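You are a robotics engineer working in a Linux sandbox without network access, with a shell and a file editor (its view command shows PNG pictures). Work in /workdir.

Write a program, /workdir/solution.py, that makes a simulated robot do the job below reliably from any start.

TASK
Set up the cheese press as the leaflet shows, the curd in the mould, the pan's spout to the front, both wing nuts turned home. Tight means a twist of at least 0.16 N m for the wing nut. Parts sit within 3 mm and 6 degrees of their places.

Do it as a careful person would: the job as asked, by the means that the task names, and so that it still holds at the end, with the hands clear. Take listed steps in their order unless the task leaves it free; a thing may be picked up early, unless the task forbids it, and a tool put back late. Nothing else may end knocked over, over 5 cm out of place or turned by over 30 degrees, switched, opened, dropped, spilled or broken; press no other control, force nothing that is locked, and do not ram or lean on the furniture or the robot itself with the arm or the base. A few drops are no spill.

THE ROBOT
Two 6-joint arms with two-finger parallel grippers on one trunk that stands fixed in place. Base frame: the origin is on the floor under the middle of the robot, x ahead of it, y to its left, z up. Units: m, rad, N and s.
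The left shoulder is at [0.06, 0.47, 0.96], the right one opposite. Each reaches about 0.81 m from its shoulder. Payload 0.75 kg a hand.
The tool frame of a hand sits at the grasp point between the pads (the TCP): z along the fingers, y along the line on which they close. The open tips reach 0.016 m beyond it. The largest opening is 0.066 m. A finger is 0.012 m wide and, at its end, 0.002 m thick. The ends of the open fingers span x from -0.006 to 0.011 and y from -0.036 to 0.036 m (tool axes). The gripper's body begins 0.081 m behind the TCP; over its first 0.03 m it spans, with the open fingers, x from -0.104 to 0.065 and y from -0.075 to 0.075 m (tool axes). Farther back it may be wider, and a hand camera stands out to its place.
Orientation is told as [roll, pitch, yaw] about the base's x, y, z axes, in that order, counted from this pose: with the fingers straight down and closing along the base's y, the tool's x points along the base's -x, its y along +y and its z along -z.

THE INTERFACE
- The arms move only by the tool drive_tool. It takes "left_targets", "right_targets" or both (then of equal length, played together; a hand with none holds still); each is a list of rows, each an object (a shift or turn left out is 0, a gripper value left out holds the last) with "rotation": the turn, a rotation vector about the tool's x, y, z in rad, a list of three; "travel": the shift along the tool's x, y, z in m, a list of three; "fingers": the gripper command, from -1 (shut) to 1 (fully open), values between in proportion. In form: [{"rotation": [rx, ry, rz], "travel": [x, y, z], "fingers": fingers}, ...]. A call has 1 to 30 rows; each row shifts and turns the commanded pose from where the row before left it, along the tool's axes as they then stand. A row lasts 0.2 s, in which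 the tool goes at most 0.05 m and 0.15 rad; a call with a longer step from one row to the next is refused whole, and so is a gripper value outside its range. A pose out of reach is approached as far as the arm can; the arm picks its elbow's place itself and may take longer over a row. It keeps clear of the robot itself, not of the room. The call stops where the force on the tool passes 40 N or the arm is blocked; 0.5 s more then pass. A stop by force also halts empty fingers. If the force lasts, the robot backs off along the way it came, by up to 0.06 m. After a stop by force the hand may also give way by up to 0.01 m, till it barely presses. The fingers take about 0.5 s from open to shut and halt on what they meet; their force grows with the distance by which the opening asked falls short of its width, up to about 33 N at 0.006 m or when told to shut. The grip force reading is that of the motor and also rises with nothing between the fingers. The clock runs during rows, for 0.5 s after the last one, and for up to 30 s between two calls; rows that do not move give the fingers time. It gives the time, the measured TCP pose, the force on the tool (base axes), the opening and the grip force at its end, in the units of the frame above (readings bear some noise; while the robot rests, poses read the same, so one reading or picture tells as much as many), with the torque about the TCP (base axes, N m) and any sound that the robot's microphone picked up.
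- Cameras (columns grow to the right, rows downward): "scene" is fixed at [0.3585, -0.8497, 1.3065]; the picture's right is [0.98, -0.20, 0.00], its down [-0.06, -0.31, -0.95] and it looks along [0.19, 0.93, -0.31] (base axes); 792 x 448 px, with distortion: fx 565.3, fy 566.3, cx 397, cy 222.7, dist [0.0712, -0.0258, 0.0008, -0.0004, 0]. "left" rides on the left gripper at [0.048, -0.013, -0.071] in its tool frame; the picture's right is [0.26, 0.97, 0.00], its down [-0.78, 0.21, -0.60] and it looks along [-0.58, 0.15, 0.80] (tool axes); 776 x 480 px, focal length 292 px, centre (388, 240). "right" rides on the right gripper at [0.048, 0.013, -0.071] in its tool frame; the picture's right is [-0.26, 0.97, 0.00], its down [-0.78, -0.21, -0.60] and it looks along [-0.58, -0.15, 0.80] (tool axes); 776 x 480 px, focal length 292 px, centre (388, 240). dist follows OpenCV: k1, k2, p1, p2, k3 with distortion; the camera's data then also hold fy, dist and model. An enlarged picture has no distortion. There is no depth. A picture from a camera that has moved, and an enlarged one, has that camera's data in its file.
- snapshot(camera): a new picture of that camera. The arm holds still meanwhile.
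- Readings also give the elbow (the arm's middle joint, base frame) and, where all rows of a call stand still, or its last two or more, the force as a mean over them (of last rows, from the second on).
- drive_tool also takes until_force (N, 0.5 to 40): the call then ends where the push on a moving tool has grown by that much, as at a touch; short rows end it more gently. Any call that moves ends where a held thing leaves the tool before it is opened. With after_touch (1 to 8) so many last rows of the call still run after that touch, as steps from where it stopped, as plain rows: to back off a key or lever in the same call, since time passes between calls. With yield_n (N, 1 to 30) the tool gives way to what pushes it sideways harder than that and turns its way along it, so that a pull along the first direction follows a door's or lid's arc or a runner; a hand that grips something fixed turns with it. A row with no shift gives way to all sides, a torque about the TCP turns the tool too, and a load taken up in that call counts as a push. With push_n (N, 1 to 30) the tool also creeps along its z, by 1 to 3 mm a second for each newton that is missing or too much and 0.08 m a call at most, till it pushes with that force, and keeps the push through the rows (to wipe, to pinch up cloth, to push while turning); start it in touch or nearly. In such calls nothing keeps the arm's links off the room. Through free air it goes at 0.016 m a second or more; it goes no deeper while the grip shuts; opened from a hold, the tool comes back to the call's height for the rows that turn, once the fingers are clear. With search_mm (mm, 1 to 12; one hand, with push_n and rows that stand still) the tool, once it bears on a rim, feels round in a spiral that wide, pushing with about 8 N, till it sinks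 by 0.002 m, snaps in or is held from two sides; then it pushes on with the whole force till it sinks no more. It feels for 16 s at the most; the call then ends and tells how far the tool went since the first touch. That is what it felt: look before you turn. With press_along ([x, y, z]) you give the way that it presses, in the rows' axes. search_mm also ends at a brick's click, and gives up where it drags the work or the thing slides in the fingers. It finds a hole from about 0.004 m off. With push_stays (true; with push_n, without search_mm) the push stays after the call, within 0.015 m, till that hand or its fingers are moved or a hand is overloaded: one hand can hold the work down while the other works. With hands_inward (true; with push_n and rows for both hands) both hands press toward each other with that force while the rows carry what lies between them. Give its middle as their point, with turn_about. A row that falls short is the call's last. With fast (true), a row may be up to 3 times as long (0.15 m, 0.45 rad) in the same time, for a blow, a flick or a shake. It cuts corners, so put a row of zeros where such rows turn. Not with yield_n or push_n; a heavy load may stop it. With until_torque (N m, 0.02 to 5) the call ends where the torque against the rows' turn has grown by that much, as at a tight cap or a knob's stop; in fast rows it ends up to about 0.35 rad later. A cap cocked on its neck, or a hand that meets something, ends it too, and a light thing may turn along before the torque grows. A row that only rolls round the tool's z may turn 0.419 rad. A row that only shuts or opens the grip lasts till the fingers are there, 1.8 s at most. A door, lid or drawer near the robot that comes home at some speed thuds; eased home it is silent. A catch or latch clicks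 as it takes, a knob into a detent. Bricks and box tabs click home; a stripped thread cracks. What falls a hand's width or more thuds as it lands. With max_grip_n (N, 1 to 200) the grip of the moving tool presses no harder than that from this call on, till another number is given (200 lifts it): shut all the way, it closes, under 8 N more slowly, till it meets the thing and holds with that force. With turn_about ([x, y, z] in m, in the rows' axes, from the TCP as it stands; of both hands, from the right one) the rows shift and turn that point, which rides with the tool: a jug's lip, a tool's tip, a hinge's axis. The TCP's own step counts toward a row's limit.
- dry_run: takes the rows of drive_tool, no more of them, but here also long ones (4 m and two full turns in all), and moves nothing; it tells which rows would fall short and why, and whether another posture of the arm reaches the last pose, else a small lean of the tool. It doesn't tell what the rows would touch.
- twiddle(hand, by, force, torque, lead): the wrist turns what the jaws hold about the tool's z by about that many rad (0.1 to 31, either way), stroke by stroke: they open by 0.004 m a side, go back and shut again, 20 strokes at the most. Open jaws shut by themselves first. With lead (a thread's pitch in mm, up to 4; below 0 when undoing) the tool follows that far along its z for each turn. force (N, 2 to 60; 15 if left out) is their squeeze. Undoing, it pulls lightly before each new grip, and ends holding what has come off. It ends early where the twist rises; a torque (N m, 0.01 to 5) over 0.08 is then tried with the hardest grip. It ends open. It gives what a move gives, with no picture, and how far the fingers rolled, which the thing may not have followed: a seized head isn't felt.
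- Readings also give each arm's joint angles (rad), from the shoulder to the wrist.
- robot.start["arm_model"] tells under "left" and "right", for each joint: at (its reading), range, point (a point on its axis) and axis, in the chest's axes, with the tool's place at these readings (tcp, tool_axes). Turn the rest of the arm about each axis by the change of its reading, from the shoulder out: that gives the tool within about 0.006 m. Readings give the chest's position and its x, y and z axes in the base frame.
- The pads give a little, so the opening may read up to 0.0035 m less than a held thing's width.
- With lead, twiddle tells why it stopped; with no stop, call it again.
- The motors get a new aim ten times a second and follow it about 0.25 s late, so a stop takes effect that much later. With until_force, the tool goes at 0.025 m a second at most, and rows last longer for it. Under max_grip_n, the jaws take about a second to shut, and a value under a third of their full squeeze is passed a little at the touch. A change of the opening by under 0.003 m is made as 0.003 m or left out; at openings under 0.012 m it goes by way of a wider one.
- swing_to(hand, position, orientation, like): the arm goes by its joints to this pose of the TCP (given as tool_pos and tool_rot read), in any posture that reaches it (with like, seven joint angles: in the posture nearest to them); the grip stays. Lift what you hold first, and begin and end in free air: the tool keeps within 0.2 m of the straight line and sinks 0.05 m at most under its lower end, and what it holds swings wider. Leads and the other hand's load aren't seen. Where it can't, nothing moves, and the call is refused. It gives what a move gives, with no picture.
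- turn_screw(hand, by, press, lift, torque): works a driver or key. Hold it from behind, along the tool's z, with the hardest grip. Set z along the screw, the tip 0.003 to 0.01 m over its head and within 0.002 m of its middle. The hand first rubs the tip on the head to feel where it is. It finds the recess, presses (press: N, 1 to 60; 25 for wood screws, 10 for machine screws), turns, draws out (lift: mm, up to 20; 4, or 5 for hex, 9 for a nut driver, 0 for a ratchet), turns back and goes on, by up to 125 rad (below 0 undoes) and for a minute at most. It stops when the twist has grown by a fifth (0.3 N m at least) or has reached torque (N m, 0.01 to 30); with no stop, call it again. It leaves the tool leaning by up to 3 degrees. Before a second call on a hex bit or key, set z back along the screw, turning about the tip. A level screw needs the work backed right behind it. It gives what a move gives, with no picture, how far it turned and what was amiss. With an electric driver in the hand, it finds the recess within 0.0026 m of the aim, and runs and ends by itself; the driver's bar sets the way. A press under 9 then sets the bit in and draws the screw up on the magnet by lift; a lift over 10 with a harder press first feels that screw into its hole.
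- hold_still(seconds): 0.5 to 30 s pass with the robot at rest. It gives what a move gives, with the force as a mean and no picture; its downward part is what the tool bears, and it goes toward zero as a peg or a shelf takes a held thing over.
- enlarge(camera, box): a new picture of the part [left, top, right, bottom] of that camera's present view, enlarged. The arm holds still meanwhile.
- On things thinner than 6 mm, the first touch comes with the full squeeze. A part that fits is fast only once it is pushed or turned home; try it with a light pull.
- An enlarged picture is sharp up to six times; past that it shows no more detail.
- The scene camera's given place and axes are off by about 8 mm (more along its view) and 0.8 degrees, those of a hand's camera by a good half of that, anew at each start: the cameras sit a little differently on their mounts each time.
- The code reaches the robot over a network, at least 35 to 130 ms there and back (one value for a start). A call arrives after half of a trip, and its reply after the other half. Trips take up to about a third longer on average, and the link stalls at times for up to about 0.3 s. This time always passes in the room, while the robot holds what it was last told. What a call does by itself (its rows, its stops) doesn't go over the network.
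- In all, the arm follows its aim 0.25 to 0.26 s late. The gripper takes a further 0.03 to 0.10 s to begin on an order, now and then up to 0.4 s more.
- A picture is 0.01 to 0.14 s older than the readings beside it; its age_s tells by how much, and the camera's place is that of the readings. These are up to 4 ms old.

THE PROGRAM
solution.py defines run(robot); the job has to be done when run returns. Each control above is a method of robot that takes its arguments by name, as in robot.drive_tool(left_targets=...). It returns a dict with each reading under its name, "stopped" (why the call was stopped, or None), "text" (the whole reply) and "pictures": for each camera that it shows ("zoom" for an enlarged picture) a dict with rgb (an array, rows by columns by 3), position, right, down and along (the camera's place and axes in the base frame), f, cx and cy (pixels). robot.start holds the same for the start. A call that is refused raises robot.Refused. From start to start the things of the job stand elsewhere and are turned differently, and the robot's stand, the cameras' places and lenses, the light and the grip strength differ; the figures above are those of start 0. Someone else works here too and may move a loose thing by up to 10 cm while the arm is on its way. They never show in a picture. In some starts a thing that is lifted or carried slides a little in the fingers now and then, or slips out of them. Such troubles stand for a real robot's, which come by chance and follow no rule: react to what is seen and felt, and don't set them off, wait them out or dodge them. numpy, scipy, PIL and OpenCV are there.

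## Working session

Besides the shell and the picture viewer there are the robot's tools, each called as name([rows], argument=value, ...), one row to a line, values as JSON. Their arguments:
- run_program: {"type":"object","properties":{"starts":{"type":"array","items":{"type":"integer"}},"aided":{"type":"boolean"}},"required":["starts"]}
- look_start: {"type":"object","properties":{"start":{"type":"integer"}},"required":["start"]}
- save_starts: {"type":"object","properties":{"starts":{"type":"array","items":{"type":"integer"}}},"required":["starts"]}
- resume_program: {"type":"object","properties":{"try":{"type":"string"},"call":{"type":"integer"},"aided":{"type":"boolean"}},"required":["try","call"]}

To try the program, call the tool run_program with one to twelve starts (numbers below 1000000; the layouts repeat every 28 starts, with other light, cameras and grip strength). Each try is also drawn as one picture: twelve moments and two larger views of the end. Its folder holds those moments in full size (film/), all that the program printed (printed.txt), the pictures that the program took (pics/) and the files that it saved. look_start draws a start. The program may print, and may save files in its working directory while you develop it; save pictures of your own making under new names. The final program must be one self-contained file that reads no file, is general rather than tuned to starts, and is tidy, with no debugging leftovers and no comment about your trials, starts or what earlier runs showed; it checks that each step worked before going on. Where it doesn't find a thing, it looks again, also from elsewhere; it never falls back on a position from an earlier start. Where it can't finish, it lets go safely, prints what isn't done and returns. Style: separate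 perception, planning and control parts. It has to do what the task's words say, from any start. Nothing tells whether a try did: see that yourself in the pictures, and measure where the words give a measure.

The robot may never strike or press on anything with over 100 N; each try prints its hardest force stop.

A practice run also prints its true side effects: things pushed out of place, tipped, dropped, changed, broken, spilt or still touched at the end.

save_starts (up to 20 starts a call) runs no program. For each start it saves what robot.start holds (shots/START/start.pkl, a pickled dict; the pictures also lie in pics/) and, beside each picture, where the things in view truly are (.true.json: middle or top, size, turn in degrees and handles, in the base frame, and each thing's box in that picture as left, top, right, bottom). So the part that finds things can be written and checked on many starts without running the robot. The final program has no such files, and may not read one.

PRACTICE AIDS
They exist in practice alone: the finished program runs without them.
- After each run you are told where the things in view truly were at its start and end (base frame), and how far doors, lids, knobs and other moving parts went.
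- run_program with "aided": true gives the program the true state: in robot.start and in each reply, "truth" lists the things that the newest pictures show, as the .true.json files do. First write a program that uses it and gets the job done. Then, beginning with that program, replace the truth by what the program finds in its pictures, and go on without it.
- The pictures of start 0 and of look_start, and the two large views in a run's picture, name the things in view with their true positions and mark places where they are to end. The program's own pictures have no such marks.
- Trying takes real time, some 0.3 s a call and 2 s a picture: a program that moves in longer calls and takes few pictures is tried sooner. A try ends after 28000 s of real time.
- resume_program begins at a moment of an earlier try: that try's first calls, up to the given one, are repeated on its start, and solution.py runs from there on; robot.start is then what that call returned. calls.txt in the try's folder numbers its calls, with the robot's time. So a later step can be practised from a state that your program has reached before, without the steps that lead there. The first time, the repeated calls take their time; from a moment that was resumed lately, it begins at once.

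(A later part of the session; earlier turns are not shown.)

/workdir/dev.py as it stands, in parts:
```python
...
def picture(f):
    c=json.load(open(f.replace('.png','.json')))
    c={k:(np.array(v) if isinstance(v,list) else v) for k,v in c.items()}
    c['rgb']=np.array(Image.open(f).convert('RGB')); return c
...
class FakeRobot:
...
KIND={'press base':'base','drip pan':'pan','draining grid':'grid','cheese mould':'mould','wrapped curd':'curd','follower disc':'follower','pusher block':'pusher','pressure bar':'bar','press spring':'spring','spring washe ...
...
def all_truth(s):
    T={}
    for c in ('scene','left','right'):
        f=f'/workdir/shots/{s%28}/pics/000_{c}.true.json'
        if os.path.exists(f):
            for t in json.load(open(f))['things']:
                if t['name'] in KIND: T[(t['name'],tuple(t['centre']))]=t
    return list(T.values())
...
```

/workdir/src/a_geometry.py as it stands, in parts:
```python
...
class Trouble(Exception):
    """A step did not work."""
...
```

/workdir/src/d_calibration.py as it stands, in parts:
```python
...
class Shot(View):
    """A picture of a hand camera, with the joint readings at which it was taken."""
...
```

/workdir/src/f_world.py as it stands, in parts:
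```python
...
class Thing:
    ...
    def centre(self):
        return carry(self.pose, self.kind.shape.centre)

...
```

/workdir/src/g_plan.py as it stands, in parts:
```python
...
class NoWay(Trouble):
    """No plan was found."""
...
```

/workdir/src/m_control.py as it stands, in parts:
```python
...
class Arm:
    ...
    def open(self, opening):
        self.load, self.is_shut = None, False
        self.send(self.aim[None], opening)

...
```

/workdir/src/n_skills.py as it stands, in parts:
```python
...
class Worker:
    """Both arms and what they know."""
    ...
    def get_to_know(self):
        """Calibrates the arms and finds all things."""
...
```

run_program(starts=[12,13,14,15,16,17,18,19,20,21,22,23], aided=true)

```text
start 12: the program ran to its end; ended at 574 s after 281 calls; force stops 0; side effects: none; picture: runs/033_start12/film.png
truly, at the start (base frame, m): press base middle [0.517, -0.046, 1.032], turned -1.0 degrees; drip pan middle [0.57, 0.369, 0.934], turned -12.0 degrees; draining grid middle [0.523, 0.199, 0.942], turned -4.0 degrees; cheese mould middle [0.392, 0.203, 0.962], turned -99.0 degrees; wrapped curd middle [0.378, 0.332, 0.952], turned 92.0 degrees; follower disc middle [0.394, 0.475, 0.937], turned 86.0 degrees; pusher block middle [0.425, -0.205, 0.957], turned 72.0 degrees; pressure bar middle [0.537, -0.452, 0.935], turned 95.0 degrees; press spring middle [0.313, -0.372, 0.945], turned 125.0 degrees; spring washer middle [0.443, -0.368, 0.935], turned -92.0 degrees; press spring middle [0.36, -0.215, 0.945], turned -136.0 degrees; spring washer middle [0.44, -0.433, 0.935], turned -92.0 degrees; wing nut middle [0.343, -0.313, 0.934], turned 78.0 degrees; wing nut middle [0.349, -0.442, 0.934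], turned -132.0 degrees; dairy board middle [0.481, 0.29, 0.92], turned -99.0 degrees; press parts board middle [0.444, -0.348, 0.928], turned -92.0 degrees
truly, at the end (base frame, m): press base middle [0.517, -0.046, 1.032], turned -1.0 degrees; drip pan middle [0.57, 0.369, 0.934], turned -12.0 degrees; draining grid middle [0.523, 0.199, 0.942], turned -4.0 degrees; cheese mould middle [0.392, 0.203, 0.962], turned -99.0 degrees; wrapped curd middle [0.378, 0.332, 0.952], turned 92.0 degrees; follower disc middle [0.394, 0.475, 0.937], turned 86.0 degrees; pusher block middle [0.425, -0.205, 0.957], turned 72.0 degrees; pressure bar middle [0.537, -0.452, 0.935], turned 95.0 degrees; press spring middle [0.313, -0.372, 0.945], turned 125.0 degrees; spring washer middle [0.443, -0.368, 0.935], turned -92.0 degrees; press spring middle [0.36, -0.215, 0.945], turned -136.0 degrees; spring washer middle [0.44, -0.433, 0.935], turned -92.0 degrees; wing nut middle [0.343, -0.313, 0.934], turned 78.0 degrees; wing nut middle [0.349, -0.442, 0.934], turned -132.0 degrees; press parts board middle [0.444, -0.348, 0.928], turned -92.0 degrees; dairy board middle [0.481, 0.29, 0.92], turned -99.0 degrees
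truly, parts that move: jar cabinet right drawer slides from 0 (shut) to 424 (open) mm: 0 at the start, 0 to 0 on the way, 0 at the end
Given up, because no grid to be seen. Not done: find the parts, find the front of the base, slide the base within reach, fit the pan, fit the grid, fit the mould, fit the curd, fit the follower, fit the pusher, fit the bar, fit the spring, fit the spring, fit the washer, fit the washer, fit the nut, fit the nut, turn a wing nut home, turn a wing nut home.

start 13: the program did not end by itself; ended at 54 s after 36 calls; force stops 0; side effects: none; picture: runs/033_start13/film.png
truly, at the start (base frame, m): press base middle [0.519, 0.123, 1.032], turned -68.0 degrees; drip pan middle [0.565, 0.567, 0.934], turned -98.0 degrees; draining grid middle [0.581, 0.391, 0.942], turned -78.0 degrees; cheese mould middle [0.418, 0.4, 0.962], turned -98.0 degrees; wrapped curd middle [0.404, 0.53, 0.952], turned -137.0 degrees; follower disc middle [0.409, 0.672, 0.937], turned 34.0 degrees; pusher block middle [0.377, -0.204, 0.957], turned 10.0 degrees; pressure bar middle [0.595, -0.195, 0.935], turned -90.0 degrees; press spring middle [0.431, -0.179, 0.945], turned 22.0 degrees; spring washer middle [0.51, -0.215, 0.935], turned -90.0 degrees; press spring middle [0.425, -0.078, 0.945], turned 13.0 degrees; spring washer middle [0.51, -0.28, 0.935], turned -90.0 degrees; wing nut middle [0.421, -0.274, 0.934], turned 157.0 degrees; wing nut middle [0.443, -0.37, 0.925], turned -76.0 degrees; dairy board middle [0.506, 0.489, 0.92], turned -98.0 degrees
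truly, at the end (base frame, m): press base middle [0.519, 0.123, 1.032], turned -68.0 degrees; drip pan middle [0.565, 0.567, 0.934], turned -98.0 degrees; draining grid middle [0.581, 0.391, 0.942], turned -78.0 degrees; cheese mould middle [0.418, 0.4, 0.962], turned -98.0 degrees; wrapped curd middle [0.404, 0.53, 0.952], turned -137.0 degrees; follower disc middle [0.409, 0.672, 0.937], turned 34.0 degrees; pusher block middle [0.377, -0.204, 0.957], turned 10.0 degrees; pressure bar middle [0.595, -0.195, 0.935], turned -90.0 degrees; press spring middle [0.431, -0.179, 0.945], turned 22.0 degrees; spring washer middle [0.51, -0.215, 0.935], turned -90.0 degrees; press spring middle [0.425, -0.078, 0.945], turned 13.0 degrees; spring washer middle [0.51, -0.28, 0.935], turned -90.0 degrees; wing nut middle [0.421, -0.274, 0.934], turned 157.0 degrees; wing nut middle [0.443, -0.37, 0.925], turned -76.0 degrees; dairy board middle [0.506, 0.489, 0.92], turned -98.0 degrees
truly, parts that move: citrus press lever turns from 0 (shut) to 112 (open) degrees: -0 at the start, -0 to -0 on the way, -0 at the end

start 14: the simulator could not run this start; take another

start 15: the simulator could not run this start; take another

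start 16: the program did not end by itself; ended at 54 s after 36 calls; force stops 0; side effects: none; picture: runs/033_start16/film.png
truly, at the start (base frame, m): press base middle [0.431, 0.138, 1.032], turned 49.0 degrees; drip pan middle [0.499, 0.568, 0.934], turned -94.0 degrees; draining grid middle [0.576, 0.413, 0.942], turned 160.0 degrees; cheese mould middle [0.362, 0.393, 0.962], turned -94.0 degrees; wrapped curd middle [0.361, 0.509, 0.952], turned -94.0 degrees; follower disc middle [0.321, 0.657, 0.938], turned -32.0 degrees; pusher block middle [0.398, -0.338, 0.957], turned 64.0 degrees; pressure bar middle [0.553, -0.195, 0.935], turned -90.0 degrees; press spring middle [0.309, -0.06, 0.923], turned 95.0 degrees; spring washer middle [0.468, -0.215, 0.935], turned -90.0 degrees; press spring middle [0.348, -0.172, 0.945], turned 40.0 degrees; spring washer middle [0.468, -0.28, 0.935], turned -90.0 degrees; wing nut middle [0.383, -0.176, 0.937], turned -90.0 degrees; wing nut middle [0.371, -0.243, 0.934], turned -49.0 degrees; press parts board middle [0.468, -0.195, 0.928], turned -90.0 degrees; dairy board middle [0.445, 0.487, 0.92], turned -94.0 degrees
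truly, at the end (base frame, m): press base middle [0.431, 0.138, 1.032], turned 49.0 degrees; drip pan middle [0.499, 0.568, 0.934], turned -94.0 degrees; draining grid middle [0.576, 0.413, 0.942], turned 160.0 degrees; cheese mould middle [0.362, 0.393, 0.962], turned -94.0 degrees; wrapped curd middle [0.361, 0.509, 0.952], turned -94.0 degrees; follower disc middle [0.321, 0.657, 0.938], turned -32.0 degrees; pusher block middle [0.398, -0.338, 0.957], turned 64.0 degrees; pressure bar middle [0.553, -0.195, 0.935], turned -90.0 degrees; press spring middle [0.309, -0.06, 0.923], turned 95.0 degrees; spring washer middle [0.468, -0.215, 0.935], turned -90.0 degrees; press spring middle [0.348, -0.172, 0.945], turned 40.0 degrees; spring washer middle [0.468, -0.28, 0.935], turned -90.0 degrees; wing nut middle [0.383, -0.176, 0.937], turned -90.0 degrees; wing nut middle [0.371, -0.243, 0.934], turned -49.0 degrees; dairy board middle [0.445, 0.487, 0.92], turned -94.0 degrees
truly, parts that move: citrus press lever turns from 0 (shut) to 112 (open) degrees: -0 at the start, -0 to -0 on the way, -0 at the end; baking cabinet left drawer slides from 0 (shut) to 424 (open) mm: 0 at the start, 0 to 0 on the way, 0 at the end

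start 17: the program did not end by itself; ended at 79 s after 37 calls; force stops 0; side effects: none; picture: runs/033_start17/film.png
truly, at the start (base frame, m): press base middle [0.485, -0.035, 1.032], turned -7.0 degrees; drip pan middle [0.496, 0.381, 0.934], turned 149.0 degrees; draining grid middle [0.609, 0.189, 0.941], turned 110.0 degrees; cheese mould middle [0.395, 0.174, 0.962], turned -86.0 degrees; wrapped curd middle [0.357, 0.301, 0.952], turned -2.0 degrees; follower disc middle [0.338, 0.437, 0.938], turned -87.0 degrees; pusher block middle [0.394, -0.193, 0.957], turned -46.0 degrees; pressure bar middle [0.529, -0.363, 0.935], turned 93.0 degrees; press spring middle [0.307, -0.512, 0.923], turned 107.0 degrees; spring washer middle [0.46, -0.365, 0.935], turned -90.0 degrees; press spring middle [0.313, -0.17, 0.935], turned 16.0 degrees; spring washer middle [0.46, -0.43, 0.935], turned -90.0 degrees; wing nut middle [0.386, -0.417, 0.934], turned -150.0 degrees; wing nut middle [0.406, -0.527, 0.927], turned 174.0 degrees; press parts board middle [0.46, -0.345, 0.928], turned -90.0 degrees; dairy board middle [0.463, 0.279, 0.92], turned -86.0 degrees
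truly, at the end (base frame, m): press base middle [0.485, -0.035, 1.032], turned -7.0 degrees; drip pan middle [0.496, 0.381, 0.934], turned 149.0 degrees; draining grid middle [0.609, 0.189, 0.941], turned 110.0 degrees; cheese mould middle [0.395, 0.174, 0.962], turned -86.0 degrees; wrapped curd middle [0.357, 0.301, 0.952], turned -2.0 degrees; follower disc middle [0.338, 0.437, 0.938], turned -87.0 degrees; pusher block middle [0.394, -0.193, 0.957], turned -46.0 degrees; pressure bar middle [0.529, -0.363, 0.935], turned 93.0 degrees; press spring middle [0.307, -0.512, 0.923], turned 107.0 degrees; spring washer middle [0.46, -0.365, 0.935], turned -90.0 degrees; press spring middle [0.313, -0.17, 0.935], turned 16.0 degrees; spring washer middle [0.46, -0.43, 0.935], turned -90.0 degrees; wing nut middle [0.386, -0.417, 0.934], turned -150.0 degrees; wing nut middle [0.406, -0.527, 0.927], turned 174.0 degrees; press parts board middle [0.46, -0.345, 0.928], turned -90.0 degrees; leaflet middle [0.72, -0.36, 1.048], turned -90.0 degrees
truly, parts that move: citrus press lever turns from 0 (shut) to 112 (open) degrees: -0 at the start, -0 to -0 on the way, -0 at the end

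start 18: the simulator could not run this start; take another

start 19: the program ran to its end; ended at 1387 s after 709 calls; force stops 0; side effects: none; picture: runs/033_start19/film.png
truly, at the start (base frame, m): press base middle [0.558, 0.131, 1.032], turned 156.0 degrees; drip pan middle [0.604, 0.539, 0.934], turned -92.0 degrees; draining grid middle [0.663, 0.386, 0.942], turned -107.0 degrees; cheese mould middle [0.459, 0.352, 0.962], turned 106.0 degrees; wrapped curd middle [0.447, 0.461, 0.952], turned 166.0 degrees; follower disc middle [0.414, 0.575, 0.937], turned -165.0 degrees; pusher block middle [0.513, -0.134, 0.957], turned 157.0 degrees; pressure bar middle [0.64, -0.252, 0.935], turned -96.0 degrees; press spring middle [0.696, -0.136, 0.945], turned 11.0 degrees; spring washer middle [0.553, -0.262, 0.935], turned -96.0 degrees; press spring middle [0.463, -0.111, 0.945], turned 157.0 degrees; spring washer middle [0.546, -0.327, 0.935], turned -96.0 degrees; wing nut middle [0.473, -0.213, 0.937], turned -96.0 degrees; wing nut middle [0.471, -0.279, 0.934], turned 53.0 degrees; dairy board middle [0.553, 0.456, 0.92], turned -92.0 degrees
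truly, at the end (base frame, m): press base middle [0.482, 0.134, 1.032], turned 81.0 degrees; drip pan middle [0.497, 0.131, 0.952], turned 79.0 degrees; draining grid middle [0.484, 0.134, 0.964], turned 81.0 degrees; cheese mould middle [0.484, 0.133, 0.989], turned 130.0 degrees; follower disc middle [0.483, 0.134, 1.021], turned 109.0 degrees; pusher block middle [0.483, 0.134, 1.049], turned -151.0 degrees; pressure bar middle [0.472, 0.499, 0.935], turned 81.0 degrees; press spring middle [0.697, -0.137, 0.945], turned 11.0 degrees; spring washer middle [0.554, -0.263, 0.935], turned -96.0 degrees; press spring middle [0.464, -0.112, 0.945], turned 157.0 degrees; spring washer middle [0.546, -0.327, 0.935], turned -96.0 degrees; wing nut middle [0.474, -0.213, 0.937], turned -96.0 degrees; wing nut middle [0.479, -0.281, 0.934], turned 103.0 degrees; dairy board middle [0.553, 0.456, 0.92], turned -92.0 degrees
truly, parts that move: jar cabinet right drawer slides from 0 (shut) to 424 (open) mm: 0 at the start, 0 to 0 on the way, 0 at the end; baking cabinet right drawer slides from 0 (shut) to 424 (open) mm: 0 at the start, 0 to 0 on the way, 0 at the end; baking cabinet left drawer slides from 0 (shut) to 424 (open) mm: 0 at the start, 0 to 0 on the way, 0 at the end
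Given up, because the right arm does not reach there. Not done: fit the bar, fit the spring, fit the spring, fit the washer, fit the washer, fit the nut, fit the nut, turn a wing nut home, turn a wing nut home.

start 20: the program ran to its end; ended at 610 s after 281 calls; force stops 0; side effects: none; picture: runs/033_start20/film.png
truly, at the start (base frame, m): press base middle [0.481, 0.065, 1.032], turned 96.0 degrees; drip pan middle [0.493, 0.507, 0.934], turned -86.0 degrees; draining grid middle [0.518, 0.293, 0.942], turned -161.0 degrees; cheese mould middle [0.383, 0.314, 0.962], turned -86.0 degrees; wrapped curd middle [0.347, 0.433, 0.952], turned 163.0 degrees; follower disc middle [0.349, 0.605, 0.934], turned -151.0 degrees; pusher block middle [0.362, -0.167, 0.957], turned 10.0 degrees; pressure bar middle [0.534, -0.259, 0.935], turned -95.0 degrees; press spring middle [0.397, -0.266, 0.945], turned 63.0 degrees; spring washer middle [0.448, -0.272, 0.935], turned -95.0 degrees; press spring middle [0.574, -0.319, 0.945], turned -70.0 degrees; spring washer middle [0.443, -0.337, 0.935], turned -95.0 degrees; wing nut middle [0.355, -0.246, 0.934], turned 91.0 degrees; wing nut middle [0.355, -0.392, 0.934], turned 1.0 degrees; press parts board middle [0.449, -0.252, 0.928], turned -95.0 degrees; dairy board middle [0.451, 0.419, 0.92], turned -86.0 degrees
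truly, at the end (base frame, m): press base middle [0.481, 0.065, 1.032], turned 96.0 degrees; drip pan middle [0.493, 0.507, 0.934], turned -86.0 degrees; draining grid middle [0.518, 0.293, 0.942], turned -161.0 degrees; cheese mould middle [0.383, 0.314, 0.962], turned -86.0 degrees; wrapped curd middle [0.347, 0.433, 0.952], turned 163.0 degrees; follower disc middle [0.349, 0.605, 0.934], turned -151.0 degrees; pusher block middle [0.362, -0.167, 0.957], turned 10.0 degrees; pressure bar middle [0.534, -0.259, 0.935], turned -95.0 degrees; press spring middle [0.397, -0.266, 0.945], turned 63.0 degrees; spring washer middle [0.448, -0.272, 0.935], turned -95.0 degrees; press spring middle [0.574, -0.319, 0.945], turned -70.0 degrees; spring washer middle [0.443, -0.337, 0.935], turned -95.0 degrees; wing nut middle [0.355, -0.246, 0.934], turned 91.0 degrees; wing nut middle [0.355, -0.392, 0.934], turned 1.0 degrees; dairy board middle [0.451, 0.419, 0.92], turned -86.0 degrees; press parts board middle [0.449, -0.252, 0.928], turned -95.0 degrees
truly, parts that move: citrus press lever turns from 0 (shut) to 112 (open) degrees: -0 at the start, -0 to -0 on the way, -0 at the end
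Given up, because no grid to be seen. Not done: find the parts, find the front of the base, slide the base within reach, fit the pan, fit the grid, fit the mould, fit the curd, fit the follower, fit the pusher, fit the bar, fit the spring, fit the spring, fit the washer, fit the washer, fit the nut, fit the nut, turn a wing nut home, turn a wing nut home.

start 21: the simulator could not run this start; take another

start 22: the program did not end by itself; ended at 80 s after 38 calls; force stops 0; side effects: none; picture: runs/033_start22/film.png
truly, at the start (base frame, m): press base middle [0.435, 0.134, 1.032], turned -63.0 degrees; drip pan middle [0.511, 0.559, 0.934], turned -97.0 degrees; draining grid middle [0.586, 0.398, 0.941], turned 136.0 degrees; cheese mould middle [0.366, 0.39, 0.962], turned -97.0 degrees; wrapped curd middle [0.345, 0.493, 0.952], turned 71.0 degrees; follower disc middle [0.365, 0.658, 0.938], turned -126.0 degrees; pusher block middle [0.446, -0.076, 0.957], turned -51.0 degrees; pressure bar middle [0.541, -0.215, 0.935], turned -90.0 degrees; press spring middle [0.582, -0.061, 0.945], turned -112.0 degrees; spring washer middle [0.456, -0.235, 0.935], turned -90.0 degrees; press spring middle [0.327, -0.089, 0.945], turned 22.0 degrees; spring washer middle [0.456, -0.3, 0.935], turned -90.0 degrees; wing nut middle [0.371, -0.196, 0.937], turned -90.0 degrees; wing nut middle [0.375, -0.286, 0.934], turned 121.0 degrees; press parts board middle [0.456, -0.215, 0.928], turned -90.0 degrees; dairy board middle [0.453, 0.481, 0.92], turned -97.0 degrees
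truly, at the end (base frame, m): press base middle [0.435, 0.134, 1.032], turned -63.0 degrees; drip pan middle [0.511, 0.559, 0.934], turned -97.0 degrees; draining grid middle [0.586, 0.398, 0.941], turned 136.0 degrees; cheese mould middle [0.366, 0.39, 0.962], turned -97.0 degrees; wrapped curd middle [0.345, 0.493, 0.952], turned 71.0 degrees; follower disc middle [0.365, 0.658, 0.938], turned -126.0 degrees; pusher block middle [0.446, -0.076, 0.957], turned -51.0 degrees; pressure bar middle [0.541, -0.215, 0.935], turned -90.0 degrees; press spring middle [0.582, -0.061, 0.945], turned -112.0 degrees; spring washer middle [0.456, -0.235, 0.935], turned -90.0 degrees; press spring middle [0.327, -0.089, 0.945], turned 22.0 degrees; spring washer middle [0.456, -0.3, 0.935], turned -90.0 degrees; wing nut middle [0.371, -0.196, 0.937], turned -90.0 degrees; wing nut middle [0.375, -0.286, 0.934], turned 121.0 degrees; press parts board middle [0.456, -0.215, 0.928], turned -90.0 degrees; leaflet middle [0.737, -0.218, 1.048], turned -88.0 degrees
truly, parts that move: citrus press lever turns from 0 (shut) to 112 (open) degrees: -0 at the start, -0 to -0 on the way, -0 at the end

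start 23: the program ran to its end; ended at 1807 s after 859 calls; force stops 0; side effects: none; picture: runs/033_start23/film.png
truly, at the start (base frame, m): press base middle [0.443, -0.072, 1.032], turned -2.0 degrees; drip pan middle [0.488, 0.356, 0.934], turned -90.0 degrees; draining grid middle [0.535, 0.101, 0.94], turned 11.0 degrees; cheese mould middle [0.377, 0.18, 0.962], turned 170.0 degrees; wrapped curd middle [0.344, 0.283, 0.952], turned 16.0 degrees; follower disc middle [0.317, 0.425, 0.939], turned -6.0 degrees; pusher block middle [0.426, -0.295, 0.957], turned 89.0 degrees; pressure bar middle [0.312, -0.356, 0.931], turned -87.0 degrees; press spring middle [0.39, -0.484, 0.945], turned -18.0 degrees; spring washer middle [0.461, -0.372, 0.935], turned -87.0 degrees; press spring middle [0.504, -0.476, 0.945], turned -80.0 degrees; spring washer middle [0.464, -0.437, 0.935], turned -87.0 degrees; wing nut middle [0.385, -0.238, 0.934], turned -169.0 degrees; wing nut middle [0.393, -0.412, 0.934], turned 35.0 degrees; dairy board middle [0.439, 0.272, 0.92], turned -90.0 degrees; press parts board middle [0.46, -0.352, 0.928], turned -87.0 degrees
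truly, at the end (base frame, m): press base middle [0.412, -0.082, 1.032], turned -4.0 degrees; drip pan middle [0.412, -0.095, 0.952], turned -1.0 degrees; draining grid middle [0.412, -0.08, 0.964], turned -4.0 degrees; cheese mould middle [0.413, -0.08, 0.989], turned 118.0 degrees; follower disc middle [0.413, -0.081, 1.021], turned 2.0 degrees; pusher block middle [0.412, -0.081, 1.049], turned 129.0 degrees; pressure bar middle [0.412, -0.081, 1.077], turned -4.0 degrees; press spring middle [0.318, -0.075, 1.107], turned 30.0 degrees; spring washer middle [0.318, -0.076, 1.129], turned -28.0 degrees; press spring middle [0.507, -0.087, 1.107], turned -110.0 degrees; spring washer middle [0.507, -0.088, 1.129], turned -73.0 degrees; wing nut middle [0.317, -0.076, 1.145], turned -154.0 degrees; wing nut middle [0.507, -0.089, 1.145], turned 114.0 degrees; press parts board middle [0.46, -0.352, 0.928], turned -87.0 degrees; dairy board middle [0.439, 0.272, 0.92], turned -90.0 degrees
truly, parts that move: jar cabinet right drawer slides from 0 (shut) to 424 (open) mm: 0 at the start, 0 to 0 on the way, 0 at the end; baking cabinet right drawer slides from 0 (shut) to 424 (open) mm: 0 at the start, 0 to 0 on the way, 0 at the end; baking cabinet left drawer slides from 0 (shut) to 424 (open) mm: 0 at the start, 0 to 0 on the way, 0 at the end
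The press is set up and both wing nuts are tight.
```

```bash
cd /workdir; for s in 13 16 17 22 14; do echo == $s; ls runs/033_start$s | head -8 | tr '\n' ' '; cat runs/033_start$s/printed.txt | tail -5; tail -3 runs/033_start$s/log.txt | cut -c1-200; tail -2 runs/033_start$s/calls.txt | cut -c1-200; done; free -m; nproc; python3 lg.py 033_start12 -a | head -50
```

```text
== 13
calls.txt film film.png log.txt pics printed.txt solution.py #0 t0 r0  get_to_know 
#2 t2 r3   look_round 
35 50.8 s snapshot
36 54.4 s drive_tool
== 16
calls.txt film film.png log.txt pics printed.txt solution.py #0 t0 r0  get_to_know 
#2 t2 r3   look_round 
35 49.8 s snapshot
36 53.6 s drive_tool
== 17
calls.txt film film.png log.txt pics printed.txt solution.py #0 t0 r0  get_to_know 
#2 t2 r3   look_round 
#36 t52 r158   look_round 
36 51.5 s drive_tool
37 79.4 s drive_tool
== 22
calls.txt film film.png log.txt pics printed.txt solution.py #0 t0 r0  get_to_know 
#2 t2 r3   look_round 
#36 t52 r153   look_round 
37 77.2 s drive_tool
38 80.3 s drive_tool
== 14
log.txt pics printed.txt solution.py #71 t132 r241   !! get_to_know Trouble no grid to be seen
#71 t132 r241  get_to_know 
#71 t132 r245   look_round 
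               total        used        free      shared  buff/cache   available
Mem:            3984         362        3627          13         228        3621
Swap:              0           0           0
2
#0 t0 r0 get_to_know 
#2 t2 r2 look_round 
#36 t52 r148 look_round 
#71 t129 r273 !! get_to_know Trouble no grid to be seen
#71 t129 r273 get_to_know 
#71 t129 r276 look_round 
#105 t184 r999 look_round 
#139 t250 r1108 !! get_to_know Trouble no grid to be seen
#139 t250 r1108 get_to_know 
#140 t259 r1115 look_round 
#174 t329 r1223 look_round 
#208 t417 r1347 !! get_to_know Trouble no grid to be seen
#208 t417 r1347 get_to_know 
#208 t417 r1354 look_round 
#242 t490 r1455 look_round 
#276 t574 r1561 !! get_to_know Trouble no grid to be seen
#276 t574 r1561 withdraw 
#276 t574 r1561 endtail: cannot open 'runs/033_start14/calls.txt' for reading: No such file or directory
```

```bash
cd /workdir; cat src/e_search.py src/d_calibration.py; cat t26.py; cat dev.py
```

```text
# ---- Finding things: colours say where to look, edges say what is there -----------------

# The mean and the spread of a material's log brightness, warmth and purple tint.
MATERIALS = {"dark": [(4.0, -0.03, -0.01), (0.35, 0.08, 0.03)], "board": [(4.35, 0.34, 0.07), (0.3, 0.1, 0.035)],
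             "wood": [(4.95, 0.25, -0.06), (0.3, 0.06, 0.03)], "brass": [(4.4, 0.52, -0.23), (0.5, 0.13, 0.08)],
             "curd": [(5.2, 0.1, -0.07), (0.25, 0.045, 0.025)], "green": [(4.8, -0.07, -0.45), (0.3, 0.07, 0.1)],
             "blue": [(4.7, -0.45, -0.03), (0.3, 0.09, 0.04)], "pale": [(4.95, 0.01, 0.0), (0.4, 0.06, 0.025)]}


def material_odds(rgb):
    """How likely each pixel shows each material (0 to 255); the picture's greys set its white balance."""
    tone = np.log(cv2.GaussianBlur(np.float32(rgb), (0, 0), 1.3) + 8) @ np.float32([[0, 0.5, 0.5], [1, 0, -1], [0, -0.5, 0.5]])
    for _ in range(2):
        tone[..., 1:] -= np.median(tone[norm(tone[..., 1:], axis=-1) < 0.2][::20, 1:], axis=0)
    odds = np.array([(1 + np.square((tone - mean) / spread) @ np.float32([1 / 8] * 3)) ** -6
                     for mean, spread in np.float32([*MATERIALS.values()])])
    odds = dict(zip(MATERIALS, odds / (odds.sum(0) + 1e-5)))
    grey = np.float32(rgb[..., 1])
    glitter = cv2.GaussianBlur(abs(grey - cv2.GaussianBlur(grey, (0, 0), 2)), (0, 0), 2)
    odds["coil"] = (odds["pale"] + odds["dark"]) * glitter ** 2 / (glitter ** 2 + 16 ** 2)
    return {material: np.uint8(255 * share) for material, share in odds.items()}


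def best_views(shots, point, count):
    """The shots that show a point largest and most from above."""
    shown = [shot for shot in shots if shot.shows(point[None])[0]]
    return sorted(shown, key=lambda shot: -shot.focal * (shot.eye - point)[2] / norm(shot.eye - point) ** 2)[:count]


def stencil(shape, orientation, cell):
    """Weighs a shape's outline from above against a band round it."""
    half = math.ceil(shape.radius / cell) + 6
    spots = (np.indices((2 * half + 1,) * 2).reshape(2, -1).T - half) * cell
    rays = np.insert(spots, 2, -50, axis=1) @ orientation[:3, :3]
    inside = np.float32(np.isfinite(shape.entry(shape.centre + 50 * orientation[2, :3], rays))).reshape(2 * half + 1, -1)
    band = cv2.dilate(inside, np.ones((11, 11))) - cv2.dilate(inside, np.ones((3, 3)))
    return inside / inside.sum() - band / band.sum()


class Survey:
    """What a number of shots agree to show of the workplace."""
    CELL, LOW = 2 * MM, 16 * MM

    def __init__(self, shots, height):
        self.shots, self.height, self.chart = shots, height, Chart(*WORKPLACE, self.CELL)
        self.odds = [material_odds(shot.rgb) for shot in shots]
        self.levels = {}

    def share(self, material, level=LOW):
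        """The share of a material in the views of each spot on a level above the counter."""
        if level not in self.levels:
            votes, total = 0, 0.02
            for shot, odds in zip(self.shots, self.odds):
                pixels, steepness = self.chart.lookup(shot, self.height + level)
                weight = (steepness > 0.4) * steepness ** 4
                votes += weight * np.array([cv2.remap(layer, pixels, None, cv2.INTER_LINEAR) for layer in odds.values()])
                total += weight
            self.levels[level] = dict(zip(self.odds[0], votes / total / 255))
        return self.levels[level][material]

    def guesses(self, kind):
        """Likely poses of a thing by its colour and outline, with their scores."""
        coarse = math.ceil(kind.shape.radius / 0.045)
        for rest in kind.rests:
            stature = np.ptp(carry(rest, kind.shape.corners)[:, 2])
            share = self.share(kind.material)
            if 0.036 < stature < 0.1:
                share = np.minimum(share, self.share(kind.material, round(stature, 2)))
            share = cv2.blur(share, (coarse, coarse))[::coarse, ::coarse]
            pattern = stencil(kind.shape, rest, coarse * self.CELL)
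            period = 2 * math.pi if rest is ON_ITS_SIDE else kind.period
            yaws = np.arange(0, period + 1e-6, min(0.3, 0.012 / kind.shape.radius))
            scores = np.array([cv2.filter2D(share, -1, cv2.warpAffine(
                pattern, cv2.getRotationMatrix2D((len(pattern) // 2,) * 2, yaw / DEG, 1), pattern.shape)) for yaw in yaws])
            best = scores.max(0)
            for row, column in np.argwhere((best == cv2.dilate(best, np.ones((11, 11)))) & (best > 0.08)):
                pose = turn(Z, yaws[scores[:, row, column].argmax()]) @ rest @ shift(-kind.shape.centre)
                foot = self.height - carry(pose, kind.shape.corners)[:, 2].min()
                yield best[row, column], shift([*self.chart.spots[row * coarse, column * coarse], foot]) @ pose


# ---- Calibration: the cameras against the fingers, the joints against the counter's speckles ----

class Shot(View):
    """A picture of a hand camera, with the joint readings at which it was taken."""

    def __init__(self, picture, arm):
        super().__init__(picture, None)
        told = shift(picture["position"])
        axes = np.stack([picture["right"], picture["down"], picture["along"]], 1)
        told[:3, :3] = Rotation.from_matrix(axes).as_matrix()
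        self.arm, self.opening = arm, arm.opening
        self.reading = joint_angles(arm.shoulder, told @ invert(CAMERA_MOUNT[arm.side]))
        self.calibrate()

    def calibrate(self):
        self.tool = tool_pose(self.arm.shoulder, self.reading + self.arm.offsets)
        self.pose = self.tool @ self.arm.mount
        self.blockers = [(fingers_shape(self.opening), self.tool)]

    def free_of_fingers(self):
        mask = np.full(self.rgb.shape[:2], 255, np.uint8)
        for solid in fingers_shape(self.opening).solids:
            outline = self.project(carry(self.tool, solid.corners))[0].clip(-9000, 9000)
            cv2.fillConvexPoly(mask, cv2.convexHull(outline.astype(np.int32)), 0)
        return cv2.erode(mask, np.ones((7, 7), np.uint8))


def calibrate_camera(arm, shots):
    views = [shot.seen_from(shot.tool) for shot in shots]
    for view in views:
        view.blockers = []
    spread = np.r_[[4 * MM] * 3, [0.6 * DEG] * 3]
    fits = [fit_pose(views, FingerEdges(shots[0].opening), shift(guess * MM), spread,
                     np.array([6, 3, 1.5, 1, 0.5, 0.5]) * MM, pivot=arm.mount)
            for guess in np.r_[[[0, 0, 0]], 5 * np.eye(3), -5 * np.eye(3), np.outer([10, -10], arm.mount[:3, 2])]]
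    fingers, support = max(fits, key=lambda fit: fit[1])
    arm.mount = invert(fingers) @ arm.mount
    return support


class Chart:
    """A level patch of the workplace as a picture from straight above."""

    def __init__(self, low, high, cell):
        self.low, self.cell = np.array(low, float), cell
        rows, columns = np.ceil((np.array(high) - low) / cell).astype(int)
        self.spots = self.spot(np.stack(np.meshgrid(np.arange(columns), np.arange(rows)), -1))

    def spot(self, pixels):
        return self.low + np.asarray(pixels)[..., ::-1] * self.cell

    def pixel(self, spots):
        return ((np.asarray(spots)[..., :2] - self.low) / self.cell)[..., ::-1]

    def lookup(self, shot, height):
        """The shot's pixel for each spot on a level, and how steeply it is seen there (0: not at all)."""
        points = np.dstack([self.spots, np.full(self.spots.shape[:2], height)])
        pixels = shot.project(points)[0].astype(np.float32)
        seen = cv2.remap(shot.free_of_fingers(), pixels, None, cv2.INTER_NEAREST) > 0
        return pixels, np.float32(seen * (shot.eye[2] - height) / norm(points - shot.eye, axis=-1))


WORKPLACE = ([0.2, -0.85], [0.9, 0.85])
USUAL_COUNTER_HEIGHT = 0.91


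def speckles(shot, chart, height):
    pixels, steepness = chart.lookup(shot, height)
    grey = cv2.remap(cv2.cvtColor(shot.rgb, cv2.COLOR_RGB2GRAY), pixels, None, cv2.INTER_LINEAR)
    mask = cv2.erode(np.uint8(steepness > 0.6), np.ones((11, 11), np.uint8))
    sift = cv2.SIFT_create(2500, contrastThreshold=0.012)
    unique = {point.pt: point for point in sift.detect(grey, mask) if point.size < 8}
    points, looks = sift.compute(grey, [cv2.KeyPoint(*point.pt, point.size, 0) for point in unique.values()])
    return chart.spot(np.reshape([point.pt for point in points], (-1, 2))), looks


def common_speckles(first, second):
    """The same spots of the counter in two charts, which may lie some centimetres apart."""
    (spots_a, looks_a), (spots_b, looks_b) = first, second
    if min(len(spots_a), len(spots_b)) < 20:
        return None
    near = np.uint8(cdist(spots_a, spots_b) < 0.09)
    matches = cv2.BFMatcher().knnMatch(looks_a, looks_b, 2, near)
    pairs = np.array([(m[0].queryIdx, m[0].trainIdx) for m in matches
                      if len(m) == 2 and m[0].distance < 0.75 * m[1].distance])
    if len(pairs) < 20:
        return None
    a, b = spots_a[pairs[:, 0]], spots_b[pairs[:, 1]]
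    agree = cv2.findHomography(a, b, cv2.RANSAC, 1.2 * MM)[1].ravel() > 0
    keep = np.flatnonzero(agree)[::1 + agree.sum() // 50]
    return (a[keep], b[keep]) if agree.sum() >= 15 else None


def calibrate_joints(arms, shots):
    """Finds the joints' offsets and the counter's height; returns that height and the misfit left."""
    chart = Chart(*WORKPLACE, 1.2 * MM)
    features = [speckles(shot, chart, USUAL_COUNTER_HEIGHT) for shot in shots]
    owners, rays = [], []
    for i, j in itertools.combinations(range(len(shots)), 2):
        common = common_speckles(features[i], features[j])
        if common is not None:
            owners += [(i, j)] * len(common[0])
            rays.append([carry(invert(shots[k].pose), np.insert(spots, 2, USUAL_COUNTER_HEIGHT, axis=1))
                         for k, spots in zip((i, j), common)])
    if len(owners) < 200:
        raise Trouble("the counter shows too little pattern to calibrate the arms")
    owners, rays = np.array(owners).T, np.concatenate(rays, axis=1)
    arm_of = [arms.index(shot.arm) for shot in shots]
    shoulders, mounts = np.array([arm.shoulder for arm in arms]), np.array([arm.mount for arm in arms])
    readings = np.array([shot.reading for shot in shots])
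    jitter = np.r_[[0.1 * MM] * 3, [0.5e-3] * 3]
    spread = np.r_[0.03, np.tile(np.r_[0.02, 0.02, 0.02, 0.06, 0.03, 0.06, [0.15 * MM] * 3, [1.5e-3] * 3], len(arms)),
                   np.tile(jitter, len(shots))]

    def unpack(x):
        x = x * spread
        per_arm, per_shot = x[1:1 + 12 * len(arms)].reshape(-1, 12), x[1 + 12 * len(arms):].reshape(-1, 6)
        return USUAL_COUNTER_HEIGHT + x[0], per_arm[:, :6], mounts @ nudge(per_arm[:, 6:]), nudge(per_shot)

    def gaps(x):
        height, offsets, cameras, shakes = unpack(x)
        poses = (tool_pose(shoulders[arm_of], readings + offsets[arm_of]) @ cameras[arm_of] @ shakes)[owners]
        ways = np.einsum("...ij,...j->...i", poses[..., :3, :3], rays)
        spots = poses[..., :2, 3] + ways[..., :2] * (height - poses[..., 2:3, 3]) / ways[..., 2:]
        return spots[0] - spots[1]

    x = np.zeros(len(spread))
    for tolerance in np.array([40, 10, 4, 2, 1, 0.6, 0.6, 0.6]) * MM:
        gap = gaps(x)
        weight = np.repeat(1 / (1 + (gap ** 2).sum(1) / tolerance ** 2) / tolerance, 2)
        slope = np.stack([(gaps(x + step) - gap).ravel() * 1e3 for step in 1e-3 * np.eye(len(x))], 1) * weight[:, None]
        x -= np.linalg.solve(slope.T @ slope + np.eye(len(x)), slope.T @ (gap.ravel() * weight) + x)
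    height, offsets, cameras, _ = unpack(x)
    for arm, offset, camera in zip(arms, offsets, cameras):
        arm.offsets, arm.mount = offset, camera
    for shot in shots:
        shot.calibrate()
    return height, np.median(norm(gaps(x), axis=1))
import os; os.environ['OMP_NUM_THREADS']='1'; os.environ['OPENBLAS_NUM_THREADS']='1'
exec(open('dev.py').read()); cv2.setNumThreads(1)
for s in map(int,sys.argv[1:]):
    arms,shots,h=load_survey(survey_run(s)); t0=time.time(); S=Survey(shots,h); TT=all_truth(s); o=[]; W=World(h)
    for k,n in ((BOARD,2),(BASE,1),(GRID,1),(FOLLOWER,1),(PAN,1),(CURD,1),(BAR,1),(MOULD,1),(NUT,2),(PUSHER,1),(WASHER,2),(SPRING,2)):
        tt=[t for t in TT if KIND[t['name']]==k.name]; r=[]
        for f,u in search(W,S,k):
            ok=any(norm(f.centre[:2]-t['centre'][:2])<(.028 if s==9 else .016) and abs(min(slant(f.pose)/DEG,180-slant(f.pose)/DEG)-t['tilt'])<20 for t in tt)
            r.append('%.2f%s'%(u,'' if ok else 'FALSE' if len(tt)==n else '?'))
            if ok or u>SURE: W.things.append(f)
            if len(W.all(k))==n: break
        else: r.append('MISS')
        o.append(k.name[:3]+' '+','.join(r))
        if k is BASE: W.chart_fixtures(S); W.chart_counter(S)
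    W.chart_counter(S); pickle.dump((h,[(t.kind.name,t.pose) for t in W.things],W.fixtures[0][1],W.backdrop,W.front,W.side),open('/workdir/old/w%d.pkl'%s,'wb'))
    print(s,'%.3f'%(min(b.corners[:,0].min() for b in W.all(BOARD))-W.front),'%.0fs'%(time.time()-t0),' '.join(o).replace('0.','.'),flush=True)
import json, glob, pickle, os, sys, time
from PIL import Image
for _f in sorted(glob.glob('/workdir/src/[a-z]_*.py')): exec(compile(open(_f).read(), _f, 'exec'))
np.set_printoptions(precision=2,suppress=True,linewidth=200)
from sheet import sheet
def picture(f):
    c=json.load(open(f.replace('.png','.json')))
    c={k:(np.array(v) if isinstance(v,list) else v) for k,v in c.items()}
    c['rgb']=np.array(Image.open(f).convert('RGB')); return c
def rawpose(c):
    T=shift(c['position']); u,s,vt=np.linalg.svd(np.stack([c['right'],c['down'],c['along']],1)); T[:3,:3]=u@vt; return T
def draw(view,bodies,scale=1,crop=None,step=None,col=(255,0,255),others=()):
    im=cv2.resize(view.rgb,None,fx=scale,fy=scale,interpolation=cv2.INTER_CUBIC)
    for i,(s,T) in enumerate(bodies):
        P,_=visible_edges(view,s,T,[b for j,b in enumerate(bodies) if j!=i]+list(others),step or s.radius/30)
        for u in (view.project(P)[0]+.5)*scale-.5: cv2.circle(im,(int(u[0]*16),int(u[1]*16)),12,col,-1,cv2.LINE_AA,4)
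    if crop is not None:
        x0,y0,x1,y1=(np.array(crop)*scale).astype(int); im=im[max(0,y0):y1,max(0,x0):x1]
    return im
def measure(make,par,views,poses,spread,reaches=(2,1,.6,.4,.4,.4),fixed=(),sig=3.0,tool_fit=True):
    """fit shape parameters (mm) and one pose per view"""
    par=dict(par); names=[k for k in par if k not in fixed]; poses=[p.copy() for p in poses]; p0=dict(par); tot=np.zeros((len(views),6))
    for reach in reaches:
        rows=[];nv=len(views)
        for i,v in enumerate(views):
            s=(make(i,**par)); T=poses[i]; eye=carry(invert(T),v.eye); step=s.radius/50
            P,D=s.edges(eye,step); Pw=carry(T,P); m=v.shows(Pw,[(s,T)]); piv=shift(carry(T,s.centre))
            tr=trace_edges(v,Pw[m],D[m]@T[:3,:3].T,piv,reach*MM)
            G=np.zeros((m.sum(),len(names)+6*nv)); G[:,len(names)+6*i:len(names)+6*i+6]=tr.gain
            for j,k in enumerate(names):
                for e in (1e-3,-1e-3,1e-4):
                    P2=make(i,**{**par,k:par[k]+e}).edges(eye,step)[0]
                    if P2.shape==P.shape and abs(P2-P).max()<1e-4: G[:,j]=(((P2-P)[m]@T[:3,:3].T)*tr.gain[:,:3]).sum(1)/e; break
                else: print('no jac',k)
            tr.gain=G; rows.append(vars(tr).values())
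        tr=EdgeTrace(*joined(rows)); sp=np.r_[[sig]*len(names),np.tile(spread,nv)]; st=np.zeros(len(sp))
        cur=np.r_[[par[k]-p0[k] for k in names],tot.ravel()]
        for tol in (3,2.5,2,1.5,1.2):
            o,t=matched_edges(tr,st,tol); W=tr.gain.T*t*.3
            H=W@tr.gain+np.diag(sp**-2.); st=np.linalg.solve(H,W@o-cur/sp**2)
        for j,k in enumerate(names): par[k]+=st[j]
        for i in range(nv):
            piv=shift(carry(poses[i],make(i,**par).centre)); d=st[len(names)+6*i:][:6]; tot[i]+=d; poses[i]=piv@nudge(d)@invert(piv)@poses[i]
    sd=np.sqrt(np.diag(np.linalg.inv(H)))
    print(' '.join(f'{k}={par[k]:.2f}({sd[j]:.2f})' for j,k in enumerate(names)),'support %.2f'%t.mean())
    return par,poses
class FakeRobot:
    def __init__(s,start): s.start=pickle.load(open(f'/workdir/shots/{start%28}/start.pkl','rb'))
def truth_of(start): return json.load(open(f'/workdir/shots/{start%28}/pics/000_scene.true.json'))['things']
def load_survey(run,n=16,cal=True):
    start=int(run.split('start')[-1]); rb=FakeRobot(start); arms={s:Arm(rb,s) for s in ('right','left')}
    fs=[f for f in sorted(glob.glob(f'/workdir/runs/{run}/pics/*.png')) if not f.split('/')[-1].startswith('000') and f[:-4].endswith(('left','right'))][:n]
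    shots=[Shot(picture(f),arms[f[:-4].split('_')[-1]]) for f in fs]
    cf=f'/workdir/runs/{run}/cal.pkl'; h=None
    if cal:
        if not os.path.exists(cf):
            for a in arms.values(): calibrate_camera(a,[s for s in shots if s.arm is a])
            for s in shots: s.calibrate()
            h=calibrate_joints(list(arms.values()),shots)[0]
            pickle.dump((h,{k:(a.offsets,a.mount) for k,a in arms.items()}),open(cf,'wb'))
        h,c=pickle.load(open(cf,'rb'))
        for k,a in arms.items(): a.offsets,a.mount=c[k]
        for s in shots: s.calibrate()
    return arms,shots,h
def true_pose(t,height=None):
    """pose with origin at the foot, for upright things"""
    return shift([*t['centre'][:2],t['foot_top_z'][0]])@turn(Z,t['yaw']*DEG)
def measure_shared(make,par,groups,spread,reaches=(2,1,.6,.4,.4,.4),fixed=(),sig=3.0,jit=(3e-4,3e-4,3e-4,1e-3,1e-3,1e-3)):
    """groups: [(views,pose)]; one pose for each group"""
    par=dict(par); names=[k for k in par if k not in fixed]; poses=[g[1].copy() for g in groups]; p0=dict(par); nv=len(groups); tot=np.zeros((nv,6))
    for reach in reaches:
        rows=[]; s=make(**par); step=s.radius/40
        for i,(views,_) in enumerate(groups):
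          for v in views:
            T=poses[i]; eye=carry(invert(T),v.eye)
            P,D=s.edges(eye,step); Pw=carry(T,P); m=v.shows(Pw,[(s,T)]); piv=shift(carry(T,s.centre))
            if m.sum()<10: continue
            tr=trace_edges(v,Pw[m],D[m]@T[:3,:3].T,piv,reach*MM)
            G=np.zeros((m.sum(),len(names)+6*nv)); G[:,len(names)+6*i:len(names)+6*i+6]=tr.gain
            for j,k in enumerate(names):
                for e in (1e-3,-1e-3,1e-4):
                    P2=make(**{**par,k:par[k]+e}).edges(eye,step)[0]
                    if P2.shape==P.shape and abs(P2-P).max()<1e-4: G[:,j]=(((P2-P)[m]@T[:3,:3].T)*tr.gain[:,:3]).sum(1)/e; break
            tr.gain=G; rows.append(vars(tr).values())
        tr=EdgeTrace(*joined(rows)); sp=np.r_[[sig]*len(names),np.tile(spread,nv)]; st=np.zeros(len(sp))
        cur=np.r_[[par[k]-p0[k] for k in names],tot.ravel()]
        for tol in (3,2.5,2,1.5,1.2):
            o,t=matched_edges(tr,st,tol); W=tr.gain.T*t*.3
            H=W@tr.gain+np.diag(sp**-2.); st=np.linalg.solve(H,W@o-cur/sp**2)
        for j,k in enumerate(names): par[k]+=st[j]
        for i in range(nv):
            piv=shift(carry(poses[i],s.centre)); d=st[len(names)+6*i:][:6]; tot[i]+=d; poses[i]=piv@nudge(d)@invert(piv)@poses[i]
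    sd=np.sqrt(np.diag(np.linalg.inv(H)))
    print(' '.join(f'{k}={par[k]:.2f}({sd[j]:.2f})' for j,k in enumerate(names)),'support %.2f'%t.mean())
    return par,poses
KIND={'press base':'base','drip pan':'pan','draining grid':'grid','cheese mould':'mould','wrapped curd':'curd','follower disc':'follower','pusher block':'pusher','pressure bar':'bar','press spring':'spring','spring washer':'washer','wing nut':'nut','press parts board':'board','dairy board':'board'}
def survey_run(s): return ('010' if s<6 else '013' if s<17 else '019')+'_start%d'%s
def all_truth(s):
    T={}
    for c in ('scene','left','right'):
        f=f'/workdir/shots/{s%28}/pics/000_{c}.true.json'
        if os.path.exists(f):
            for t in json.load(open(f))['things']:
                if t['name'] in KIND: T[(t['name'],tuple(t['centre']))]=t
    return list(T.values())
KINDS={k.name:k for k in (BASE,PAN,GRID,MOULD,CURD,FOLLOWER,PUSHER,BAR,SPRING,WASHER,NUT,BOARD)}
SHAPES={n:k.shape for n,k in KINDS.items()}

def load_world(s):
    h,things,fx,bd,fr,sd=pickle.load(open('/workdir/old/w%d.pkl'%s,'rb')); W=World(h); W.things=[Thing(KINDS[n],T) for n,T in things]
    W.fixtures=[(RESTS,fx),(STAKES,fx)]; W.backdrop=bd; W.front=fr; W.side=sd; W.chart=Chart(*WORKPLACE,Survey.CELL); return W
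class Replay:
    """state of a run at a call: arms at the logged readings, world of the last checkpoint"""
    def __init__(s,run,call):
        s.run=run; s.log=pickle.load(open(f"/workdir/runs/{run}/log.pkl","rb")); start=int(run.split('start')[-1])
        n=max(k for k in (int(f.split('_')[-1][:-4]) for f in glob.glob(f'/workdir/runs/{run}/state_*.pkl')) if k<=call)
        d=pickle.load(open(f'/workdir/runs/{run}/state_{n}.pkl','rb')); rb=FakeRobot(start); s.arms=[Arm(rb,k) for k in ('right','left')]
        for a,(o,m) in zip(s.arms,d['cal']): a.offsets,a.mount=o,m
        W=s.world=World(d['h']); W.things=[Thing(KINDS[n],T) for n,T in d['things']]; W.fixtures=[(RESTS,d['fx']),(STAKES,d['fx'])]; W.front,W.side=d['front'],d['side']
        W.chart=Chart(*WORKPLACE,Survey.CELL); sh=W.chart.spots.shape[:2]; f=np.unpackbits(d['bd'])[:sh[0]*sh[1]].reshape(sh)
        W.backdrop=(distance_transform_edt(1-f)-distance_transform_edt(f))*W.chart.cell; W.seated={STEPS[i]:W.things[j] for i,j in d['seated']}
        first=int(open(f'/workdir/runs/{run}/log.txt').readline()[1:].split()[0]); s.first=first-2 if first>8 else 0
        s.at(call)
    def at(s,call):
        for e in s.log:
            if e['n']+s.first<=call and 'left_tool_pos' in e:
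                for a in s.arms: a.note(e)
    def shot(s,call):
        s.at(call); calls=[e for e in s.log if e['name'] in ('enlarge','snapshot')]
        fs=sorted((f for f in glob.glob(f'/workdir/runs/{s.run}/pics/*.png') if not f.split('/')[-1].startswith('000')),key=lambda f:int(f.split('/')[-1].split('_')[0]))[-len(calls):]
        i=next(i for i,e in enumerate(calls) if e['n']+s.first==call); e=calls[i]
        sh=Shot(picture(fs[i]),s.arms[e['kw']['camera']=='left']); sh.truth=e.get('truth'); sh.file=fs[i]; return sh
```

```bash
cd /workdir; grep -n "def levelled" -A5 src/a_geometry.py; cat > t82.py <<'EOF'
import os; os.environ['OMP_NUM_THREADS']='1'; os.environ['OPENBLAS_NUM_THREADS']='1'
exec(open('dev.py').read()); cv2.setNumThreads(1)
import resource
for run in sys.argv[1:]:
    t0=time.time(); s=int(run.split('start')[1]); w=Worker(FakeRobot(s)); TT=all_truth(s)
    fs=[f for f in sorted(glob.glob(f'/workdir/runs/{run}/pics/*.png')) if not f.split('/')[-1].startswith('000') and f[:-4].endswith(('left','right'))][:16]
    n=[0]
    def lr():
        n[0]+=1
        if n[0]>1: raise Trouble('second look round')
        return [Shot(picture(f),w.arms[f[:-4].endswith('left')]) for f in fs]
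    def la(*a): print('  (close look)',end=''); raise NoWay('')
    w.look_round=lr; w.look_at=la
    for a in w.arms: a.swing=lambda q: None
    try: w.get_to_know()
    except Trouble as e: print('TROUBLE',e)
    bad=[t.kind.name for t in w.world.things if not any(KIND[u['name']]==t.kind.name and norm(t.centre[:2]-u['centre'][:2])<.02 for u in TT)]
    print(run,len(w.world.things),'unmatched',bad,'front %.3f'%w.world.front,'%.0fs peak %d MB'%(time.time()-t0,resource.getrusage(0).ru_maxrss/1024),flush=True)
EOF
python3 t82.py 033_start12; ls runs/033_start12/pics | head -8
```

```text
99:def levelled(pose):
100-    return shift(place_of(pose)) @ turn(Z, heading(pose))
101-
102-
103-def leaning(azimuth, lean, spin=0.0):
104-    """A hand whose fingers point down, lean toward an azimuth and are spun about their length."""
TROUBLE second look round
033_start12 3 unmatched [] front 0.282 20s peak 544 MB
000_left.json
000_left.png
000_right.json
000_right.png
000_scene.json
000_scene.png
004_right.json
004_right.png
```

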